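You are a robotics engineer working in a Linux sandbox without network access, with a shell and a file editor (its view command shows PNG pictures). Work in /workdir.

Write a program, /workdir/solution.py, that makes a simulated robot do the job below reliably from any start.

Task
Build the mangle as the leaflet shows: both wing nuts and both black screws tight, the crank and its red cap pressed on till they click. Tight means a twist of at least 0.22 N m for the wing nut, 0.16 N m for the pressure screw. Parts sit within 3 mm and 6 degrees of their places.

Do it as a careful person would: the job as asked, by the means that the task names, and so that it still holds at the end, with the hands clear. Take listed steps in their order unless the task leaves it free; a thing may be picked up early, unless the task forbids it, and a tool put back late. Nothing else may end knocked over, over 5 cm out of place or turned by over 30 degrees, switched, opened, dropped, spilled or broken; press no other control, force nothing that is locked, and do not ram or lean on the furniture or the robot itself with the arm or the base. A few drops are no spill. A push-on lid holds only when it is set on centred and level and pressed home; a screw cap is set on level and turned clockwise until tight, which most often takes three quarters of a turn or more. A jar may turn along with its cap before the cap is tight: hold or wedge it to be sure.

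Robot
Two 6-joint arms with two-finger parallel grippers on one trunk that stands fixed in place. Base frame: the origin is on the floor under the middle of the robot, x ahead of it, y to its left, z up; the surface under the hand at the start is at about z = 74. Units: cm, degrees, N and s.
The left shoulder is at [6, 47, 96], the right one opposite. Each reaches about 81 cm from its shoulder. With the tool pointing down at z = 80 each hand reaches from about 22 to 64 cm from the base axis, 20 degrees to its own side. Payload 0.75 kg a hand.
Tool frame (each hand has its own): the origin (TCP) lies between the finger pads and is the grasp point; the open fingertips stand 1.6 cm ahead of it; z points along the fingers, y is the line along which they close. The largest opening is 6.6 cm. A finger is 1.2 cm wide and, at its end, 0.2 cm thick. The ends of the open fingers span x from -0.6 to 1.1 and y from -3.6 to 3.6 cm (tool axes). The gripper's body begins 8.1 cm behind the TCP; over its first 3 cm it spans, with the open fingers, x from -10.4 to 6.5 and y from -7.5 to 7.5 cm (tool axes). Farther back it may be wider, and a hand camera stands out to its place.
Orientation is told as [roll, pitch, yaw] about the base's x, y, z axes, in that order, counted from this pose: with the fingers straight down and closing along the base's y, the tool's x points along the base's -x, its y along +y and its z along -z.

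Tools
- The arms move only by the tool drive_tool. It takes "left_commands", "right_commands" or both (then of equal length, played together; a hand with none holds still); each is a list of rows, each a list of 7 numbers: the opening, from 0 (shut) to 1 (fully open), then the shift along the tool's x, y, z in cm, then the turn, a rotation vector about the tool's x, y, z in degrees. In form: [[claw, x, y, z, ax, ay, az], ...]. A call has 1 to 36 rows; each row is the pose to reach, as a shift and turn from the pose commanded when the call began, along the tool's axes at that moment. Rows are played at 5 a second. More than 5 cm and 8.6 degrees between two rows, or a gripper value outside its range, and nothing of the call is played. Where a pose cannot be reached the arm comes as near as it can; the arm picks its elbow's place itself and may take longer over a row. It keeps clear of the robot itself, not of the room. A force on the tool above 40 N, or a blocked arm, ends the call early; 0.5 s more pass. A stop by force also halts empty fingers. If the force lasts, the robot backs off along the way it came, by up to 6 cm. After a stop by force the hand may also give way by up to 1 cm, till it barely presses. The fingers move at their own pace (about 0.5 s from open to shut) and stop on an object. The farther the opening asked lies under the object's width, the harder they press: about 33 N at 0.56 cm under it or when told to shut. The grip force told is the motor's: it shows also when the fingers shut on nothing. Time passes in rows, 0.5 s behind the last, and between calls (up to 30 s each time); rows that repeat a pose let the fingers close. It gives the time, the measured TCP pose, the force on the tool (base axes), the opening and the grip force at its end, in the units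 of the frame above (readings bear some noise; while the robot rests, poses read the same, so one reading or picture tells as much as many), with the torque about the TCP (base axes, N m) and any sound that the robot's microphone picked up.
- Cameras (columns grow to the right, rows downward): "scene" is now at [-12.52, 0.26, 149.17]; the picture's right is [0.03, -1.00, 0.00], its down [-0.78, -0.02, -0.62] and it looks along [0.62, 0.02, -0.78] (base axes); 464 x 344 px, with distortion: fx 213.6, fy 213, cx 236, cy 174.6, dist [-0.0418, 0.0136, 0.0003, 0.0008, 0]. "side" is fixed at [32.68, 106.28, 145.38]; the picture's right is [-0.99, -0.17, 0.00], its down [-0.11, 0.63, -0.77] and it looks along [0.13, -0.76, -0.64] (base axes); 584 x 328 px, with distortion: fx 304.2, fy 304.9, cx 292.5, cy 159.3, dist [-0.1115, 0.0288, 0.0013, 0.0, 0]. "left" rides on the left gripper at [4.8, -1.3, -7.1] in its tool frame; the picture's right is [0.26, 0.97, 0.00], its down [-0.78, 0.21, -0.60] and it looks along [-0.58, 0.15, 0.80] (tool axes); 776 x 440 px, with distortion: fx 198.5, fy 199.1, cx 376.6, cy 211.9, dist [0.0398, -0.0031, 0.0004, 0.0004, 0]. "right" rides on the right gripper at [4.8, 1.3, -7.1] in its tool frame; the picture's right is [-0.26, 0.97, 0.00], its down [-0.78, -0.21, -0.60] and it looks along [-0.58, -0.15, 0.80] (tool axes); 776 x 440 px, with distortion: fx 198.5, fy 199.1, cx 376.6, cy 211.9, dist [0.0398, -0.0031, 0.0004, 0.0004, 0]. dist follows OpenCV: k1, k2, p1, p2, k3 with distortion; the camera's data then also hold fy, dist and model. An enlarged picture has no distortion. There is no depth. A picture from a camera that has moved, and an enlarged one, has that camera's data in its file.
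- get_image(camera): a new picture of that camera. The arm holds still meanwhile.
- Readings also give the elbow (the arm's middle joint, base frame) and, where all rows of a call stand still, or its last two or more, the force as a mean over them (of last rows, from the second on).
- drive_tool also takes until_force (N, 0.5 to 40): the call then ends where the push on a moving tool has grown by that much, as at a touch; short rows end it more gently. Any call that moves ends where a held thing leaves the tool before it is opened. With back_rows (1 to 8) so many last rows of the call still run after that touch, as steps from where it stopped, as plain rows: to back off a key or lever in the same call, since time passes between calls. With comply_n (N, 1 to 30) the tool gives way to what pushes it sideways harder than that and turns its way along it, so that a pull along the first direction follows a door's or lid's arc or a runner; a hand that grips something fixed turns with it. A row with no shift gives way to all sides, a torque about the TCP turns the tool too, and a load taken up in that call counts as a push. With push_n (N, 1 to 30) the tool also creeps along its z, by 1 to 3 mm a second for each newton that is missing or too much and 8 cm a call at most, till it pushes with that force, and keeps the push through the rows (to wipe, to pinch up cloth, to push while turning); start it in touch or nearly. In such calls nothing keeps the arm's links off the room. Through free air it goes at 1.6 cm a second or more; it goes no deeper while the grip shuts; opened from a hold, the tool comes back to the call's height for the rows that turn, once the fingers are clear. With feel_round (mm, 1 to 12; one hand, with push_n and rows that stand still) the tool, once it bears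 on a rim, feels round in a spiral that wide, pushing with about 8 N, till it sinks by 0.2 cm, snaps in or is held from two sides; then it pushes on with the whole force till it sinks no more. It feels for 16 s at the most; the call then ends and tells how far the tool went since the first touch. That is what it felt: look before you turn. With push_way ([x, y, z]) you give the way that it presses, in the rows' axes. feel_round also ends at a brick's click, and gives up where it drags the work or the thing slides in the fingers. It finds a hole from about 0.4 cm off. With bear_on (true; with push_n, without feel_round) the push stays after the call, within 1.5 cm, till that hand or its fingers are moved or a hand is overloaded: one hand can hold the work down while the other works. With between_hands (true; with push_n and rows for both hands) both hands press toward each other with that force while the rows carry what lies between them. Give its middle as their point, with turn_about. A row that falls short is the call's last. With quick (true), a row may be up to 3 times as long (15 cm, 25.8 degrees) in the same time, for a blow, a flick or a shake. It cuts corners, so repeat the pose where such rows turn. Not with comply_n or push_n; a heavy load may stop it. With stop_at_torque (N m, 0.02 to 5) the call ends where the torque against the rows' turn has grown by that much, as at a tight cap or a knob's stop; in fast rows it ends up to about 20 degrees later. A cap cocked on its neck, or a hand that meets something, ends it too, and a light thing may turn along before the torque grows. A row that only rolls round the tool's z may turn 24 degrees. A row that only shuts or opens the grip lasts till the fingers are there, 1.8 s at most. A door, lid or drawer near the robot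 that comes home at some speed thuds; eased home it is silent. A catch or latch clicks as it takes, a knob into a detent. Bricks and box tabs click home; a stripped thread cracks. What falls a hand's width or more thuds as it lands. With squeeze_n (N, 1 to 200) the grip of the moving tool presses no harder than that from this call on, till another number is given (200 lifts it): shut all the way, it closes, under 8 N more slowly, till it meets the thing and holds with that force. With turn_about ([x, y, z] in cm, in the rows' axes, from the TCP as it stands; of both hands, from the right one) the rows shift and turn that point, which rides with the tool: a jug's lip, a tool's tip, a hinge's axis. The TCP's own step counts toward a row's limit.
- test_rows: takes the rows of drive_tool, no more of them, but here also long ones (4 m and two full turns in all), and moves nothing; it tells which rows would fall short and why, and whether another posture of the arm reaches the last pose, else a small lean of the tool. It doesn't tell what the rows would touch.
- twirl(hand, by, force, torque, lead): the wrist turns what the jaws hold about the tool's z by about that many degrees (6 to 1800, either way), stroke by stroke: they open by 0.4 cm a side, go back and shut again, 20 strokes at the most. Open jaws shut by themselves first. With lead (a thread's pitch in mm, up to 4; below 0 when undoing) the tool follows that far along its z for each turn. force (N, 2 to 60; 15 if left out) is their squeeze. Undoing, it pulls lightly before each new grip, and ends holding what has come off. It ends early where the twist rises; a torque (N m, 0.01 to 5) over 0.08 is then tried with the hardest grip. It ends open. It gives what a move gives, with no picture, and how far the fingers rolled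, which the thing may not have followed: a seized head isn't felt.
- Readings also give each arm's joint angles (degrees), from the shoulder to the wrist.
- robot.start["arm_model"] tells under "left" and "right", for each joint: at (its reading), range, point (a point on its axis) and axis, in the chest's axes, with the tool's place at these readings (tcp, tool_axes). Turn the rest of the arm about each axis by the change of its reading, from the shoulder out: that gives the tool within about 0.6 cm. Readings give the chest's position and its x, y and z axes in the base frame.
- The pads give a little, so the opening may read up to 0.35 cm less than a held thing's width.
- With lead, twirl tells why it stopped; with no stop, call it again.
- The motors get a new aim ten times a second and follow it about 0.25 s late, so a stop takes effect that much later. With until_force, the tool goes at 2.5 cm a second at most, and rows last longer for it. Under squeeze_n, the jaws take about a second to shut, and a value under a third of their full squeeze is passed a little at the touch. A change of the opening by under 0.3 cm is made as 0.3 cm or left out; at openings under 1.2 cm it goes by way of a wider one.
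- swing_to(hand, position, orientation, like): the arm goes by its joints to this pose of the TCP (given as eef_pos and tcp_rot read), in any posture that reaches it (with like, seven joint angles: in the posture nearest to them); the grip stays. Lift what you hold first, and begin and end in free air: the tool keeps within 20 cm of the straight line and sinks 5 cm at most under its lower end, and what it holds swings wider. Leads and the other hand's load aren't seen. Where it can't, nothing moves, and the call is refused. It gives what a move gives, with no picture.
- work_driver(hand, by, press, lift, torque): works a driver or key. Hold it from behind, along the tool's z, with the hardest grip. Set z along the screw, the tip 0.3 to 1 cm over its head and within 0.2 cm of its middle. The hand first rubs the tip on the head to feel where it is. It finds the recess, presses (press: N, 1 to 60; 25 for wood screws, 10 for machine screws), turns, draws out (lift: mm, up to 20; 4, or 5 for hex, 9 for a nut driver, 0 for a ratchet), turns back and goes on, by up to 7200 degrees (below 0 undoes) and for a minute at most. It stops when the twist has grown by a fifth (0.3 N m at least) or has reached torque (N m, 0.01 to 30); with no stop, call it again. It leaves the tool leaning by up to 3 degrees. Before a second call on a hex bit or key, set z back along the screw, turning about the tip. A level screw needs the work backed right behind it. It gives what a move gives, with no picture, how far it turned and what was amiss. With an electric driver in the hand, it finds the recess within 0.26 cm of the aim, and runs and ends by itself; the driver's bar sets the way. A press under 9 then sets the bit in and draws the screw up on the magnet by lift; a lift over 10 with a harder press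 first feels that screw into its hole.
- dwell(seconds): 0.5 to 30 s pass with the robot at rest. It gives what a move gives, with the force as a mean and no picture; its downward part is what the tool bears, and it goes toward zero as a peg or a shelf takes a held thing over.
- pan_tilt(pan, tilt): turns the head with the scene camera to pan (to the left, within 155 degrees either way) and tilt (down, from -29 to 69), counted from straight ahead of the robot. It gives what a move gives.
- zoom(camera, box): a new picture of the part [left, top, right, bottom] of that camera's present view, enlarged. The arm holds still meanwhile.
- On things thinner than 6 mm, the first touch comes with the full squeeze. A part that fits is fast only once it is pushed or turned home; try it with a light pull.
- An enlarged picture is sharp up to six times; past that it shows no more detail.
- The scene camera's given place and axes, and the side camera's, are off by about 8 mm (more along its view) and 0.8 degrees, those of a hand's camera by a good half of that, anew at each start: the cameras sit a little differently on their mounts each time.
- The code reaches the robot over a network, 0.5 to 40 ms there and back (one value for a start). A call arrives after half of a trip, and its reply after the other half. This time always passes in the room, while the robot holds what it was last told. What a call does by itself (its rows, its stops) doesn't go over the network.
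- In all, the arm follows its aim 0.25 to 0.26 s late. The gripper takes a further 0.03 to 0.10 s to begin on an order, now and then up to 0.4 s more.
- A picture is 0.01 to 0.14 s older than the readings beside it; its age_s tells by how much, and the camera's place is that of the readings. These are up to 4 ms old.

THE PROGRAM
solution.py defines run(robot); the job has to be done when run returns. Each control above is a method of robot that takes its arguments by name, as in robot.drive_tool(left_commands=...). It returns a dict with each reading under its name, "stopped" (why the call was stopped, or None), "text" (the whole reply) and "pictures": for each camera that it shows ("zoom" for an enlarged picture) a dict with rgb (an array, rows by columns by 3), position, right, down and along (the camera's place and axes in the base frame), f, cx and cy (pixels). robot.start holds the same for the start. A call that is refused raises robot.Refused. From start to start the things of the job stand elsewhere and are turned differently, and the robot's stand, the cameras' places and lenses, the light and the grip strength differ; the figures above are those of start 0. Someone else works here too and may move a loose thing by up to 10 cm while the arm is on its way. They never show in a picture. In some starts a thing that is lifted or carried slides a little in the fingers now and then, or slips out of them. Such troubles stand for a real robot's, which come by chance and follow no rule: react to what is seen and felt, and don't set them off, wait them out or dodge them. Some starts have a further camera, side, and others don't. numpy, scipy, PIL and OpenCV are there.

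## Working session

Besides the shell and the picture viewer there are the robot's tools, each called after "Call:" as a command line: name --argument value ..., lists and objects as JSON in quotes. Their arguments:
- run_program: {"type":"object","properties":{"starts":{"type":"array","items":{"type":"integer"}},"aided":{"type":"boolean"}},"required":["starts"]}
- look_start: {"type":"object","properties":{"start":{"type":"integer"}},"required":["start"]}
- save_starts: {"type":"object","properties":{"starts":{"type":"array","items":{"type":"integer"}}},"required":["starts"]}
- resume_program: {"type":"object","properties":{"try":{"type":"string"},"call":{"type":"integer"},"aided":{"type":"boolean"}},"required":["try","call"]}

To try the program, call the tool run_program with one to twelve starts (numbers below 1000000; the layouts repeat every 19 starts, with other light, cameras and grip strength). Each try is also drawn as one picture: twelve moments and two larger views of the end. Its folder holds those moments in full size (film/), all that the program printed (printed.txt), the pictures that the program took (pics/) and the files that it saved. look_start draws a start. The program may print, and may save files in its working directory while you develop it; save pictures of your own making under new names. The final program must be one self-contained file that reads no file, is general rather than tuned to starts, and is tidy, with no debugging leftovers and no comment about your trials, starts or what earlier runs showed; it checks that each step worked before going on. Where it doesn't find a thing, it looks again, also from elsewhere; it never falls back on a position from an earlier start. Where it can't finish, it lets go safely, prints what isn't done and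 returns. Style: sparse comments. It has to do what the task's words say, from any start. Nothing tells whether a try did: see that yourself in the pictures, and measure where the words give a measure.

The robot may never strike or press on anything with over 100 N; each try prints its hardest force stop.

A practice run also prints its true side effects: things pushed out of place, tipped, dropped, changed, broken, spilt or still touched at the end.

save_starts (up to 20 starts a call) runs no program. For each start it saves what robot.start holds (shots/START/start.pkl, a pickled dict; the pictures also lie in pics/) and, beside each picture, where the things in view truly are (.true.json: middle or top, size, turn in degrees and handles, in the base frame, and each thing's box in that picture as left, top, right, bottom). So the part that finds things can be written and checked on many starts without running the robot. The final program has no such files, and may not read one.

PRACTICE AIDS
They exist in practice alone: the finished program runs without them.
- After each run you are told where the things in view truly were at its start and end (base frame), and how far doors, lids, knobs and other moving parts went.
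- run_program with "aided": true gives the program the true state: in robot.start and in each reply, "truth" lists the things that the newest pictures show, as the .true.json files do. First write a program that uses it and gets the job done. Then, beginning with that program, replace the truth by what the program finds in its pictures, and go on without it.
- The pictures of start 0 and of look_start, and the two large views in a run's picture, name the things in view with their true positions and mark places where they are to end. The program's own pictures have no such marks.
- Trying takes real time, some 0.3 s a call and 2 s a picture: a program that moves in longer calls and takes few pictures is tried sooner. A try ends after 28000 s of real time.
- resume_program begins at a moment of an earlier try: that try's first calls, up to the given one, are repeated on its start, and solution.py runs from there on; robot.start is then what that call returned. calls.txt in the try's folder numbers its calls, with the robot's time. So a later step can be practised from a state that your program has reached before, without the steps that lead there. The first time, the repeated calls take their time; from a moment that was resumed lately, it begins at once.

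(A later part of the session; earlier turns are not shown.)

```bash
cd /workdir/dev; ./lg 046; grep -i click ../runs/046*/texts.txt | head
```

```text
[873 1241s] shift crank by right to [32. -22.] 60 lean 0
[876 1248s] spot crank 0.74 edges 0.66 <1>
[880 1253s] take crank right miss [-0.12 0.15 0.01 -0.28 -0.15 0.12] opening 2.32 settle [0.14, 0.04]
[883 1256s] holds crank 0.61 [0.07 -0.03 0.01 -0.07 -0.38 0.94] 0.63 [0.09 -0.01 0.01 0.03 -0.7 1.24] <2>
[887 1261s] fetch crank lean 30 height 0.0
[889 1268s] spot crank 0.69 edges 0.63 <3>
[894 1273s] take crank right miss [0.07 0.02 0.07 -0.13 0.07 -0.11] opening 2.32 settle [0.15, 0.04]
[897 1281s] locate 0.63 n 318 fix [0.03 0.07 0.07 -0.12 0.09 0.14] <4>
[898 1281s] holds crank 0.56 [0.01 -0.01 0.07 0.37 0.7 -0.64] 0.58 [-0.03 -0.01 0.14 0.73 1.79 -0.58] <5>
[900 1283s] locate 0.65 n 310 fix [0.01 0. -0.03 -0.03 -0.01 -0.06] <6>
[901 1283s] holds crank 0.54 [-0.01 0.01 0.02 0.19 0.33 -0.09] 0.56 [-0.04 0.01 0.06 0.52 1.09 0.03] <7>
[902 1284s] settle [0.32, 0.06]
[903 1285s] feed -0.30 [-0. 0. -0.26] 0.3 f [-2.18 -0.5 2.72]
[904 1286s] feed -0.66 [0.04 -0.07 -0.63] 0.3 f [-2.79 0.4 1.32]
[905 1287s] feed -1.03 [0.03 -0.05 -0.98] 0.2 f [-1.28 0.7 2.91]
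[906 1288s] lower 1.21 [0.16 0.02 -0.1 ] f [-2.3 -2.7 0.2]
[907 1289s] lower 0.30 [0.13 0.03 -0.1 ] f [-2.2 -3.8 0.6]
[908 1290s] push 6 [-0. -0.11 0.31] 0.3 f [-1.14 1.2 7.71] tau [-1.77 0.31 1.63 -0.45 -0.1 -0.04] lag [1.44 -0.71 -1.9 -0.24 0.66 0.85]
[909 1292s] push 9 [-0.01 -0.09 0.21] 0.2 f [-1.52 0.7 10.11] tau [-2.49 0.91 2.41 -0.55 -0.35 0.01] lag [2.27 -0.78 -2.08 -0.01 0.52 0.82]
[910 1294s] push 12 [-0.09 -0.05 0.05] 0.3 f [0.09 1.5 12.3 ] tau [-4.02 0.55 2.35 -0.49 -0.63 0.03] lag [2.88 -0.75 -2.36 -0.08 0.77 0.68]
[911 1295s] push 15 [-0.04 -0.04 -0.07] 0.2 f [-0.57 0.2 17.2 ] tau [-5.27 1.91 3.99 -0.85 -0.89 0.04] lag [3.76 -0.84 -2.42 0.44 0.67 0.43]
[912 1297s] push 18 [-0.02 -0.03 -0.14] 0.2 f [-2.03 0.9 22.52] tau [-6.14 2.21 5.22 -1.18 -0.81 0.03] lag [4.58 -0.87 -2.64 0.72 0.67 0.39]
[913 1298s] push 21 [-0.04 -0.03 -0.24] 0.2 f [-0.54 0.4 21.8 ] tau [-6.75 2.25 4.89 -1.04 -1.08 0.02] lag [5.26 -0.9 -2.91 0.46 0.91 0.86]
[914 1300s] push 24 [-0.05 -0.01 -0.45] 0.5 f [-0.13 0.2 22.3 ] tau [-7.08 2.4 4.98 -1.13 -1.18 -0.03] lag [5.98 -1.12 -2.8 0.71 0.86 0.35]
[915 1301s] push 27 [-0.04 0.02 -0.77] 0.5 f [-0.63 -1.6 22.61] tau [-7.01 3.6 5.77 -1.3 -1.32 0.01] lag [5.96 -1.28 -2.61 1.31 0.94 0.04]
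[916 1303s] push 30 [-0.04 0.04 -0.99] 0.7 f [-1.48 0.6 29.91] tau [-8.83 3.16 6.79 -1.51 -1.28 0.02] lag [6.02 -1.23 -3.22 0.56 0.85 0.87]
[917 1304s] push 33 [-0.03 0.04 -1.01] 0.6 f [-5.24 2.2 34.94] tau [-8.41 3.07 8.06 -1.83 -0.68 0.07] lag [6.18 -1.07 -3.63 1.41 0.81 0.4 ]
[918 1306s] clicked False [-0. -0.01 -0.95] f [-0.19 0. 1.3 ]
[919 1306s] holds crank 0.26 [-0.04 0. -0.01 0.01 0.11 -0.25] 0.52 [0.45 0.01 -0.72 0.83 2.49 -0.2 ] <8>
[923 1309s] locate 0.61 n 342 fix [-0.02 -0.01 0.02 0.08 -0.01 -0.01] <9>
[924 1309s] inspect crank 0.64 n 325 off [0.06 -0.1 0.03] [-0.02 -0.79 -0.15] <10>
[924 1309s] === saved put_crank at call 924
[924 1309s] fetch cap lean 35 height 0.0
[926 1313s] spot cap 0.88 edges 0.83 <11>
[932 1318s] take cap right miss [-0.11 0.03 -0.02 0.05 -0.18 -0.3 ] opening 2.06 settle [0.31, 0.14, 0.1]
[935 1326s] locate 0.52 n 417 fix [0.01 -0.13 0.02 -0.04 0.01 0.01] <12>
[936 1326s] holds cap 0.51 [0.06 -0.01 0.04 -0.45 0.15 0.19] 0.50 [0.06 -0.02 0.04 -0.86 0.31 0.31] <13>
[938 1328s] locate 0.50 n 391 fix [0. -0.02 -0.05 0.05 -0.01 -0.02] <14>
[939 1328s] holds cap 0.50 [0.01 -0.01 -0.03 -0.44 0.08 0.19] 0.51 [-0. -0.02 -0.02 -0.84 0.87 0.3 ] <15>
[941 1330s] settle [0.25, 0.09, 0.09]
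[942 1331s] feed -0.30 [0.11 -0.05 0.01] 0.3 f [-4.82 4.2 10.34]
[943 1336s] rubbed [0.09 -0.65 -0.35] 0.3 f [-1.68 1.1 3.21]
[944 1338s] feed -0.75 [0.1 -0.64 -0.33] 0.7 f [-1.96 -1.7 5.21]
[945 1344s] rubbed [0.2 -0.25 -0.49] 0.6 f [-4.33 -1.5 9.43]
[946 1345s] feed -0.89 [0.2 -0.25 -0.48] 0.5 f [-4.03 -0.6 8.93]
[948 1346s] locate 0.50 n 389 fix [0.02 0.02 0.03 -0.01 0.01 -0.03] <16>
[949 1346s] holds cap 0.11 [0.03 -0.07 -0.01 -0.1 0.08 -0.02] 0.19 [0.2 -0.03 -0.03 -0.83 1.47 0.38] <17>
[950 1347s] settle [0.25, 0.09]
[951 1348s] feed -0.30 [0.33 -0.32 0.17] 0.4 f [-3.95 0. 6.23]
[952 1354s] rubbed [0.12 -0.65 -0.36] 0.5 f [1. -1.2 0.39]
[953 1355s] feed -0.76 [0.14 -0.63 -0.34] 1.0 f [-1.17 -3. 3.81]
[954 1356s] feed -0.74 [0.21 -0.56 -0.36] 0.6 f [-1.56 -2.6 4.91]
[955 1362s] rubbed [0.21 -0.27 -0.53] 0.6 f [-1.75 -3. 6.61]
[956 1363s] feed -0.93 [0.21 -0.27 -0.53] 0.5 f [-2.64 -2.8 7.72]
[958 1364s] locate 0.49 n 392 fix [0.01 0.02 -0.01 0.02 -0. 0.03] <18>
[959 1364s] holds cap 0.14 [0.04 -0.01 -0.01 -0.29 0.1 0.12] 0.22 [0.2 -0.02 -0.21 -0.59 -0.62 0.28] <19>
[963 1367s] settle [0.21, 0.13, 0.23, 0.19, 0.11]
[964 1368s] feed -0.30 [0.1 -0.24 0.11] 0.6 f [-3.45 -0.9 6.33]
[965 1374s] rubbed [0.1 -0.43 -0.4 ] 0.3 f [1.31 -0.2 0.99]
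[966 1375s] feed -0.80 [0.12 -0.41 -0.4 ] 0.4 f [-1.36 -2.4 5.11]
[967 1381s] rubbed [0.24 -0.24 -0.51] 0.6 f [-1.26 -2.6 4.91]
[968 1382s] feed -0.91 [0.24 -0.24 -0.51] 0.6 f [-2.95 -3.2 6.82]
[970 1383s] locate 0.50 n 390 fix [-0. -0.02 0.02 0.02 0.01 -0.03] <20>
[971 1383s] holds cap 0.15 [0.04 -0.02 0. -0.33 0.12 0.12] 0.25 [0.18 -0.02 -0.23 -0.67 0.58 0.26] <21>
[975 1386s] settle [0.22, 0.13, 0.13, 0.14, 0.16]
[976 1388s] feed -0.30 [0.26 -0.34 0.13] 0.6 f [-3.25 0.6 7.02]
[977 1393s] rubbed [0.05 -0.3 -0.52] 0.5 f [-0.47 3.3 4. ]
[978 1394s] feed -0.92 [0.07 -0.29 -0.53] 0.4 f [-3.74 -0.3 7.83]
[979 1400s] rubbed [0.23 -0.26 -0.55] 0.6 f [-5.02 -1.1 11.44]
[980 1401s] lower 0.30 [0.4 0.2 -0.27] f [0.8 -3.1 -1.1]
[981 1402s] push 6 [0.18 -0.26 0.68] 0.3 f [-1.79 1.7 14.31] tau [-3.64 0.79 3.15 -0.85 -0.18 -0.04] lag [1.91 -1. -1.71 0.49 0.4 0.45]
[982 1404s] push 9 [0.18 -0.26 0.68] 0.3 f [-1.59 0.2 15.01] tau [-4.02 1.68 3.71 -0.93 -0.35 -0.01] lag [2.7 -1.04 -1.9 0.75 0.43 0.44]
[983 1406s] push 12 [0.16 -0.26 0.65] 0.2 f [-1.28 0.7 16.21] tau [-4.52 1.48 3.75 -1.02 -0.44 -0.07] lag [3.41 -1.11 -2.13 0.66 0.57 0.77]
[984 1407s] push 15 [0.16 -0.28 0.63] 0.2 f [-2.75 0.9 20.52] tau [-5.31 2.06 5.06 -1.29 -0.53 -0.01] lag [4.17 -1.16 -2.35 0.8 0.67 0.74]
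[985 1409s] push 18 [0.14 -0.28 0.62] 0.4 f [-0.83 0.3 22.31] tau [-6.82 2.38 5.23 -1.33 -0.92 -0.01] lag [4.9 -1.15 -2.6 1.07 0.86 0.34]
[986 1410s] push 21 [0.09 -0.3 0.62] 0.5 f [-1.41 -0.4 25.51] tau [-7.62 3.24 6.35 -1.63 -1.12 -0.01] lag [5.64 -1.22 -2.82 1.27 0.86 0.22]
[987 1412s] push 24 [0.1 -0.28 0.55] 0.3 f [-1.01 -1.8 25.81] tau [-7.77 4.18 6.92 -1.87 -1.23 -0.06] lag [6.37 -1.31 -3.01 1.03 0.98 0.73]
[988 1413s] push 27 [0.08 -0.28 0.5 ] 0.3 f [-1.39 0.4 27.91] tau [-8.38 3.08 6.67 -1.72 -1.18 -0.01] lag [6.68 -1.37 -3.26 1.05 0.94 0.91]
[989 1415s] push 30 [0. -0.3 0.41] 0.6 f [-1.3 -0.9 27.41] tau [-8.24 3.83 7. -1.89 -1.26 -0.05] lag [6.64 -1.51 -3.25 1.73 0.83 0.33]
[990 1416s] push 33 [0.04 -0.26 0.28] 0.7 f [-1.38 -1.3 29.81] tau [-8.86 4.35 7.71 -2.1 -1.24 -0.07] lag [6.66 -1.6 -3.34 1.85 0.87 0.28]
[991 1418s] push 36 [0.07 -0.26 0.24] 0.7 f [-3.65 -1.5 33.23] tau [-8.89 5.05 9.01 -2.34 -1.04 -0.02] lag [6.7 -1.51 -3.76 1.96 1.09 0.16]
[992 1419s] clicked False [0.12 -0.31 0.3 ] f [-2.05 0.3 6.52]
[993 1419s] holds cap 0.12 [0.04 -0.07 -0. -0.06 0.16 -0.03] 0.14 [-0.22 -0.07 -0.3 -0.14 1.03 0.01] <22>
[997 1422s] locate 0.49 n 431 fix [0.01 0.03 0. -0.07 0.01 0.03] <23>
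[998 1422s] inspect cap 0.04 n 84 off [-0.03 -0.32 0.12] [0.19 0.07 -0.17] <24>
[998 1422s] === saved put_cap at call 998
```

```bash
cd /workdir/dev; wc *.py; cat job.py
```

```text
   331   1999  15998 arm.py
    19     85    934 drive.py
    87    318   5121 ex.py
   162    748   5540 geo.py
   470   3098  25393 hands.py
    66    250   3058 harness.py
   426   2500  21277 job.py
   307   1867  16140 job_old.py
    18     55   2674 manual.py
    17     32    670 mosaic.py
    73    264   4854 pfit.py
    12     40    809 plot.py
   191   1396  10421 shapes.py
    18     71    955 sheet.py
     5     26    356 show.py
    22     87   1129 t1.py
    34    106   2458 t10.py
    32     89   2091 t11.py
    55    181   4433 t12.py
    30    109   1857 t13.py
    18     81   1188 t14.py
    47    173   3403 t15.py
    15     76   1223 t16.py
    30    109   2491 t17.py
    15     64    898 t18.py
    13     43    890 t19.py
    16     66   1516 t2.py
    11     46    666 t20.py
    18     71   1231 t21.py
    45    178   3829 t22.py
     9     20    508 t23.py
     8     31    427 t24.py
    19     66   1431 t25.py
    10     36    693 t26.py
    10     45    680 t27.py
    58    194   3367 t3.py
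     9     58    668 t4.py
    13     39    671 t5.py
    24     80   1499 t6.py
    38    129   2384 t7.py
    10     40    643 t8.py
    11     29    643 t9.py
    21     81   1064 truth.py
   433   2907  21708 vis.py
   220   1422  11680 walk.py
   317   2163  16541 world.py
  3813  21568 208110 total
from walk import *

# ---------------------------------------------------------------- putting a thing in

SIDES = (-1, 1)
PRESS_Z, RED_Z, SPRING_Z, BUTTON_Z, BAR_TOP, COLLAR_X = 10.4, 10.04, 12.24, 14.38, POST_TOP + BAR, 12.23
SCREW_LOOSE, SCREW_TIGHT, PITCH = 16.5, 16.0, 0.125


@dataclass
class Seat:
    """Where a thing goes in the frame. Along the way out: where it can first catch, where it is clear of all, and
    how far it may fall. Across that way: the play to search in, and the points of the thing that have to be true."""
    T: np.ndarray
    entry: float
    hover: float
    drop: float = 0.0
    play: tuple = (0.65, 0.65)
    points: tuple = ((0, 0, 0),)
    level: bool = False
    aside: float = 0.0
    bite: float = 0.35


PAN_SEAT = Seat(shift(0, 0, FLOOR), 0.6, 3.0)


class Fitter(Walker):
    def loose(self, name):
        """The nearest thing of a kind that is not yet built in."""
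        things = [t for t in self.world.all(name) if not t.within(self.world.frame)]
        if not things:
            raise Trouble(f'no {name} to be found')
        return min(things, key=lambda t: np.linalg.norm(t.T[:3, 3] - self.left.chain.base))

    def axes(self, seat):
        """The two directions across a seat's way out, and that way itself, in the base frame."""
        return self.world.frame.T[:3, [1, 2, 0] if seat.level else [0, 1, 2]].T

    def hovering(self, goal, seat):
        _, side, out = self.axes(seat)
        return pose(seat.hover * out + seat.aside * side) @ goal

    def seatings(self, thing, seat):
        """The grasps with which a thing can be put in: value, grasp, the thing's turn on its seat, the height to let go at."""
        arm, frame, out = self.fitter(thing), self.world.frame, self.axes(seat)[2]
        cloud = self.world.cloud([thing])
        found, known = [], {}
        for G in grasps(thing.name):
            period, opening = thing.kind.period, min(span(thing.name, G) + 0.6, OPEN)
            spins = np.arange(0, 360, period) if period else np.array([0, 180]) - yaw_of(G[:, 1:])
            for spin in spins:
                goal = frame.T @ seat.T @ turn(0, 0, spin) @ G
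                key = (np.round(goal, 2) + 0.0).tobytes()
                if key not in known:
                    known[key] = None
                    qs = [arm.solve(T, slack=0.5) for T in (goal, self.hovering(goal, seat))]
                    if all(q is not None and abs(q[4]) > 12 for q in qs):
                        rooms = ((h, arm.room(raised(goal, h, out), cloud, opening)) for h in np.arange(0, seat.drop + 0.01, 0.2))
                        known[key] = next(((-0.6 * h + 0.3 * min(r[0], 1.5) - (qs[0][5] / 140) ** 2, h) for h, r in rooms
                                           if r[0] > 0.4 and r[1] > 0.08), None)
                if known[key]:
                    found.append((known[key][0], G, spin, known[key][1]))
        return found

    def fetch(self, thing, seat, rehearse=False):
        """Takes a thing in a way that suits its seat; gives the seat for this grasp, or None if the grasp failed."""
        arm, seatings = self.fitter(thing), self.seatings(thing, seat)
        if not seatings:
            raise Trouble(f'no way to put in the {thing.name}')
        best = max(s[0] for s in seatings)
        seatings = [s for s in seatings if s[0] > best - 2.0]
        takes = self.bring(thing, list({id(s[1]): s[1] for s in seatings}.values()))
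        _, G, opening, spin, height = max(((value + s[0], G, opening, *s[2:]) for value, G, opening in takes
                                           for s in seatings if s[1] is G), key=lambda option: option[0])
        seat = replace(seat, T=seat.T @ turn(0, 0, spin), drop=height)
        self.log(f'fetch {thing.name} lean {angle(G[:3, 2], -EZ):.0f} height {height:.1f}')  #DBG
        if rehearse:
            self.use(arm)
            arm.travel(self.hovering(self.world.frame.T @ seat.T @ G, seat), 4.0)
            self.locate(arm)
        return seat if self.take(arm, thing, G, opening) else None

    def aim(self, thing, T):
        """The tool's pose that has a held thing at a place in the frame."""
        return self.world.frame.T @ T @ inv(thing.seat)

    def sight_in(self, arm, thing):
        """Finds the frame and the held thing in the hand's pictures."""
        sight = self.recall(arm) if thing.name == 'pan' else self.locate(arm)
        self.holds(arm, thing, sight if thing.kind.size > 5 else None)

    def height(self, arm, goal, out=EZ):
        return (arm.T - goal)[:3, 3] @ out

    def work_in(self, arm, goal, seat):
        """Feeds a thing in by short steps, and rubs it round wherever it is held up. True once it is past its entry."""
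        a, b, out = self.axes(seat)
        sizes, aim = [1.0, 1.3], seat.entry - 0.3
        for _ in range(10):
            arm.line(raised(goal, aim, out), 0.25, False)
            height = self.height(arm, goal, out)
            self.log(f'  feed {aim - seat.entry:.2f} {self.axes(seat) @ (arm.T - raised(goal, seat.entry, out))[:3, 3]} {gap(arm.T, goal)[1]:.1f} f {self.axes(seat) @ arm.force}')  #DBG
            if height >= seat.entry - seat.bite and height > aim + 0.15 and arm.force @ out > 4:
                if not sizes:
                    return False
                size = sizes.pop(0)
                arm.rub(size * seat.play[0] * a, size * seat.play[1] * b)
                height = self.height(arm, goal, out)
                self.log(f'  rubbed {self.axes(seat) @ (arm.T - raised(goal, seat.entry, out))[:3, 3]} {gap(arm.T, goal)[1]:.1f} f {self.axes(seat) @ arm.force}')  #DBG
            if height < seat.entry - seat.bite:
                return True
            aim = min(height, seat.entry + 0.1) - 0.4
        return False

    def thread(self, arm, thing, seat):
        """Brings a held thing to its seat, lines it up and works it in past its entry; gives the tool's goal or None."""
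        out = self.axes(seat)[2]
        arm.travel(self.hovering(self.aim(thing, seat.T), seat))
        self.sight_in(arm, thing)
        for _ in range(4):
            arm.line(raised(self.aim(thing, seat.T), seat.entry + 0.7, out), 1.0)
            self.sight_in(arm, thing)
            goal = self.aim(thing, seat.T)
            arm.settle(raised(goal, seat.entry + 0.3, out), 0.07, apply(thing.seat, seat.points), 4, out)
            self.log(f'  settle {arm.misses}')  #DBG
            self.truth(arm, thing)  #DBG
            if self.work_in(arm, goal, seat):
                self.truth(arm, thing)  #DBG
                return goal
        arm.line(raised(goal, seat.entry + 1.5, out))
        return None

    def lower(self, arm, goal, end, out=EZ):
        """Moves the tool in to a distance from a goal, in stages, as long as nothing holds it up."""
        start = self.height(arm, goal, out)
        for height in np.linspace(start, end, math.ceil(max(start - end, 0) / 1.5) + 1)[1:]:
            arm.line(raised(goal, height, out), 0.4, False)
            self.log(f'  lower {height:.2f} {self.world.frame.T[:3, :3].T @ (arm.T - raised(goal, height, out))[:3, 3]} f {arm.force}')  #DBG
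            if self.height(arm, goal, out) > height + 0.6:
                break

    def release(self, arm, thing, T, lift=None):
        """Lets go of a thing that belongs at T in the frame, and draws the hand up or back."""
        arm.relax()
        arm.grip(min(span(thing.name, inv(thing.seat)) + 0.7, OPEN))
        thing.attach(self.world.frame, T)
        arm.line(backed(arm.T, 4) if lift is None else self.above(arm, arm.T, lift))

    def seated(self, arm, thing):
        """Checks in a picture that a thing sits at its seat."""
        seat = thing.seat
        self.inspect(arm, thing)
        self.truth(arm, thing)  #DBG
        thing.seat = seat
        return True

    def put_back(self, arm, thing):
        """Sets a held thing down at a free place, to take it anew."""
        places, merits = self.free_places(thing)
        cloud, opening = self.world.cloud([thing]), min(span(thing.name, inv(thing.seat)) + 0.9, OPEN)
        for place in places[np.argsort(-merits)[:3000]]:
            if self.rate(arm, place @ inv(thing.seat), cloud, opening, hover=4.0) is not None:
                return self.set_down(arm, thing, place, opening)
        raise Trouble(f'no place to set down the {thing.name}')

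    def fit(self, name, seat, finish, adjust=None):
        """Takes a thing of a kind, works it into its seat and finishes there; begins anew where a step fails."""
        thing, plan = self.loose(name), None
        arm = self.fitter(thing)

        def action():
            nonlocal plan
            if plan is None or not thing.carried_by(arm):
                plan = self.fetch(thing, seat)
                if plan is None:
                    return False
                plan = adjust(thing, plan) if adjust else plan
            goal = self.thread(arm, thing, plan)
            if goal is None:
                self.put_back(arm, thing)
                return False
            return finish(arm, thing, plan, goal)
        self.persist(thing, action, 'put in')

    def let_down(self, arm, thing, seat, goal):
        self.lower(arm, goal, seat.drop or -0.1)
        self.release(arm, thing, seat.T, max(seat.hover - seat.drop - 2, 3))
        return self.seated(arm, thing)

    def press_home(self, arm, thing, seat, goal):
        """Pushes a thing along the shaft, harder and harder, till it clicks."""
        out, clicked = self.axes(seat)[2], False
        self.lower(arm, goal, 0.3, out)
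        with suppress(Bump):
            for force in range(6, 37, 3):
                reply = arm.push(raised(goal, self.height(arm, goal, out) - 0.1, out), -out, force)
                W = np.degrees(arm.force @ arm.chain.jacobian(arm.q)[:3]) / 100 + arm.moment @ arm.chain.jacobian(arm.q)[3:]  #DBG
                self.log(f'  push {force} {self.axes(seat) @ (arm.T - goal)[:3, 3]} {gap(arm.T, goal)[1]:.1f} f {self.axes(seat) @ arm.force} tau {W} lag {arm.chain.inverse(arm.command, arm.q) - arm.q}')  #DBG
                clicked = 'click' in reply['text']
                if clicked or self.height(arm, goal, out) < -1.0:
                    break
        arm.push(arm.T, -out, 0)
        self.log(f'clicked {clicked} {self.axes(seat) @ (arm.T - goal)[:3, 3]} f {self.axes(seat) @ arm.force}')  #DBG
        self.holds(arm, thing)  #DBG
        self.release(arm, thing, seat.T)
        return self.seated(arm, thing)

    def wind(self, thing, stroke, wide, tight, regrip, limit):
        """Turns a held nut or screw stroke by stroke till it is tight; gives the turns that this took, or None."""
        arm, idle, turned = self.left, [], 0.0
        start = arm.chain.sign * arm.q[5]

        def done():
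            return arm.chain.sign * arm.q[5] - start

        while turned < 360 * limit:
            if arm.roll(stroke - done(), stop_at_torque=0.45 * tight)['stopped']:
                arm.grip(0, 40)
                for _ in range(12):
                    arm.send([arm.command @ turn(0, 0, 2.5)] * 2)
                    twist_now = arm.moment[2] - np.median(idle or [0.08])
                    self.log(f'  step {done():.1f} {twist_now:.2f} f {arm.force} o {arm.opening}')  #DBG
                    if twist_now > 1.4 * tight:
                        return (turned + done()) / 360
                if done() < stroke - 20:
                    continue
            else:
                idle = (idle + [arm.moment[2]])[:5]
            self.log(f'  stroke {turned + done():.0f} m {arm.moment[2]} f {arm.force} o {arm.opening} {arm.T[:3, 3] - regrip(turned / 360)}')  #DBG
            back = stroke * round(done() / stroke)
            turned, start = turned + done(), start + done() - back
            if abs(arm.force[2]) > 4:
                arm.relax()
            arm.grip(wide)
            arm.roll(-back)
            goal = pose(regrip(turned / 360), arm.T[:3, :3])
            if arm.miss(goal, [(0, 0, 0)]) > 0.2:
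                arm.settle(goal, 0.15, tries=2)
            arm.grip(0, 15)
        return None

    def rolled(self, T, angle):
        """A pose turned about the tool's axis so that the left arm's last joint is at an angle."""
        arm = self.left
        P = next(P for P in (T, T @ turn(0, 0, 90)) if arm.solve(P) is not None)
        return P @ turn(0, 0, angle - arm.chain.sign * arm.solve(P)[5])

    def truth(self, arm, thing):  #DBG
        items = arm.reply.get('truth', [])  #DBG
        if items:  #DBG
            mid = apply(thing.T, (thing.kind.low + thing.kind.high) / 2) + (self.world.frame.T[:3, 3] * (-1, -1, 0))  #DBG
            frame = [x['centre'] for x in items if 'frame' in x['name']]  #DBG
            for x in items:  #DBG
                off = np.array(x['centre']) - np.array(frame[0]) * (1, 1, 0) - mid if frame else np.ones(3) * 9  #DBG
                if np.linalg.norm(off) < 1.5 and abs(max(x['size']) - max(thing.kind.high - thing.kind.low)) < 0.4:  #DBG
                    self.log(f'     truth {x["name"]} off {self.world.frame.T[:3, :3].T @ off} yaw {x["yaw"]} tilt {x["tilt"]}')  #DBG


# ---------------------------------------------------------------- the leaflet's steps

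class Job(Fitter):
    def prepare(self):
        frame, bar, pan = self.world.frame, self.loose('top bar'), self.loose('pan')
        ahead = state_of(frame.T) - (max(frame.T[0, 3] - 35, 0), 0, 0)
        self.park(bar, ahead)
        if not self.seatings(pan, PAN_SEAT):
            self.bring(pan, grasps('pan'))
            self.park(pan, ahead)
            self.walk_frame()

    def put_pan(self):
        """The pan goes in by one corner first, which finds the corner of the rim."""
        arm, frame, pan, plan = self.left, self.world.frame, self.loose('pan'), None

        def action():
            nonlocal plan
            if plan is None or not pan.carried_by(arm):
                plan = self.fetch(pan, PAN_SEAT, rehearse=True)
                if plan is None:
                    return False
            arm.travel(self.aim(pan, shift(0, -14, 3) @ plan.T))
            self.sight_in(arm, pan)
            k = np.sign((plan.T @ inv(pan.seat))[0, 2])
            corner = shift(k * 8.5, -5, FLOOR)

            def at(inward, height, tilt):
                lean = corner @ turn(4.5 * tilt, 3.2 * k * tilt, 0) @ inv(corner)
                return self.aim(pan, shift(-k * inward, inward, height) @ lean @ plan.T)
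            arm.trace([shift(*-y * frame.T[:3, 1]) @ at(0.45, 1.8, 1) for y in np.linspace(13, 0, 7)])
            self.sight_in(arm, pan)
            arm.settle(at(0.45, 0.9, 1), 0.15, tries=2)
            for step in ((0.45, 0.0, 1), (-0.5, 0.0, 1), (-0.5, -0.1, 0)):
                arm.trace([blend(arm.T, at(*step), s) for s in (0.25, 0.5, 0.75, 1)], False)
                self.log(f'  pan {step} {frame.T[:3, :3].T @ (arm.T - at(0, 0, step[2]))[:3, 3]} f {arm.force}')  #DBG
            self.release(arm, pan, plan.T, 4.0)
            done = self.seated(arm, pan)
            arm.line(shift(*-12 * frame.T[:3, 1]) @ arm.T)
            return done
        self.persist(pan, action, 'put in')

    def put_pair(self, name, z, *args, **options):
        for k in SIDES:
            self.fit(name, Seat(shift(k * WALL_X, 0, z), *args, **options), self.let_down)

    def put_brass(self):
        self.put_pair('brass bearing', SLOT_FOOT, POST_TOP - SLOT_FOOT, 16.0, 6.0, (0.65, 0.2))

    def put_rollers(self):
        self.fit('drive roller', Seat(shift(0.07, 0, DRIVE_Z), 1.3, 15.5, play=(0.65, 0.1)), self.let_down)
        self.fit('blue roller', Seat(shift(0, 0, PRESS_Z), 2.5, 11.5, play=(0.3, 0.5)), self.let_down)

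    def put_red(self):
        self.put_pair('red bearing', RED_Z, POST_TOP - RED_Z, 10.6, 2.4, (0.65, 0.2))

    def put_springs(self):
        self.put_pair('spring', SPRING_Z, 1.2, 8.4, 0.6, (0.45, 0.45))

    def put_buttons(self):
        self.put_pair('button', BUTTON_Z, 0.72, 6.3, 0.4, (0.45, 0.45))

    def put_bar(self):
        frame, studs = self.world.frame, [(k * WALL_X, k * STUD_Y, 0) for k in SIDES]
        self.fit('top bar', Seat(shift(0, 0, POST_TOP), STUD_TOP - POST_TOP, 5.0, points=studs), self.let_down)
        frame.shape, frame.merged = TOPPED_FRAME, self.world.all('top bar')

    def put_nuts(self):
        frame = self.world.frame

        def adjust(nut, seat):
            yaw = yaw_of(inv(frame.T) @ self.rolled(self.aim(nut, seat.T), -90) @ nut.seat)
            return replace(seat, T=flat(*seat.T[:3, 3], yaw))

        def finish(arm, nut, seat, goal):
            arm.line(raised(goal, 0.45), 0.25, False)
            turns = self.wind(nut, 180, 4.2, 0.22, lambda n: apply(frame.T @ seat.T, (0, 0, 0.5 + TIP)), 9)
            self.log(f'turns {turns}')  #DBG
            self.release(arm, nut, flat(*seat.T[:3, 3], yaw_of(inv(frame.T) @ nut.T) + 30), 4.0)
            return self.seated(arm, nut)
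        for k in SIDES:
            self.fit('wing nut', Seat(shift(k * WALL_X, k * STUD_Y, BAR_TOP), STUD_TOP - BAR_TOP, 5.0, play=(0.45, 0.45)), finish, adjust)

    def plan_carry(self, screw, holes):
        """The arm, the grasp and the seat for standing a screw in the first of some holes that can be reached."""
        frame, cloud = self.world.frame, self.world.cloud([screw])
        every = [(value, arm, G, opening) for arm in (self.left, self.right) for lean in LEANS + (54, 62)
                 for value, G, opening in self.options(arm, screw, shifting_grasps('screw', screw.T, lean))
                 if arm.solve(raised(screw.T @ G, 4), slack=0.8) is not None]
        for hole in holes:
            found = []
            for value, arm, G, opening in every:
                for spin in range(0, 360, 20):
                    T = hole @ turn(0, 0, spin)
                    there = self.rate(arm, frame.T @ T @ G, cloud, opening, hover=4.0)
                    if there is not None and arm.solve(raised(frame.T @ T @ G, 4.5), slack=1) is not None:
                        found.append((value + there + (arm is self.left), arm, G, opening, T))
            if found:
                return max(found, key=lambda f: f[0])[1:]
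        raise Trouble('no way to bring the screw to the bar')

    def stand_screw(self, screw, holes):
        """Leaves a screw standing in the first of some holes; it goes by way of another if no arm reaches that far."""
        arm, T = None, None

        def action():
            nonlocal arm, T
            if arm is None or not screw.carried_by(arm):
                arm, G, opening, T = self.plan_carry(screw, holes)
                self.log(f'carry by {arm.side} lean {angle(G[:3, 2], -EZ):.0f} to {T[:3, 3]}')  #DBG
                if not self.take(arm, screw, G, opening):
                    return False
            goal = self.thread(arm, screw, Seat(T, BAR_TOP - SCREW_LOOSE, 4.2, play=(0.45, 0.45)))
            if goal is None:
                return False
            self.lower(arm, goal, -0.1)
            self.release(arm, screw, T, 3.0)
            return self.seated(arm, screw) and gap(T, holes[0])[0] < 1
        self.persist(screw, action, 'put in')

    def tighten_screw(self, screw):
        arm, frame = self.left, self.world.frame
        foot = screw.seat[:3, 3]

        def knob(turns):
            return apply(frame.T, foot + (0, 0, KNOB_Z + 0.1 + TIP - PITCH * min(turns, 4)))

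        def action():
            self.use(arm)
            T = self.rolled(pose(knob(0), DOWN), -120)
            arm.travel(backed(T, 5), 4.6)
            self.locate(arm)
            T = pose(knob(0), T[:3, :3])
            arm.line(backed(T, 1.5))
            arm.settle(T, 0.1, tries=3)
            arm.grip(0, 15)
            screw.attach(arm, inv(arm.T) @ screw.T)
            arm.line(raised(arm.T, -0.2))
            turns = self.wind(screw, 240, 4.4, 0.16, knob, 8)
            self.log(f'turns {turns}')  #DBG
            self.release(arm, screw, flat(*foot[:2], SCREW_TIGHT, yaw_of(inv(frame.T) @ screw.T)), 4.0)
            return self.seated(arm, screw)
        self.persist(screw, action, 'tighten')

    def put_screws(self):
        holes = [shift(k * WALL_X, 0, SCREW_LOOSE) for k in SIDES]
        for n in range(2):
            screw = self.loose('screw')
            self.stand_screw(screw, holes[n:])
            self.tighten_screw(screw)

    def put_boards(self):
        """A board is set on its pins with the tongue raised, so that the hand keeps clear of the rollers and the bar."""
        for k in (1, -1):
            T, holes = flat(0, k * BRACKET_PIN_Y, BRACKET_TOP, 90 + 90 * k), [(j * WALL_X, 0, 0) for j in SIDES]

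            def finish(arm, board, seat, goal):
                self.release(arm, board, T)
                return self.seated(arm, board)
            self.fit('board', Seat(T @ shift(0, 0, 0.7) @ turn(16, 0, 0), 0.85, 3.0, 0.4, (0.9, 0.45), holes, aside=3.0 * k, bite=0.55), finish)

    def put_crank(self):
        self.fit('crank', Seat(shift(COLLAR_X, 0, DRIVE_Z) @ turn(0, 90, 0), 3.1, 6.5, play=(0.65, 0.9), level=True, bite=0.9), self.press_home)

    def put_cap(self):
        T = shift(COLLAR_X + HUB, 0, DRIVE_Z) @ turn(0, 90, 0) @ turn(0, 0, 90)
        self.fit('cap', Seat(T, 1.25, 5.0, play=(0.65, 0.9), level=True, bite=0.55), self.press_home)
```

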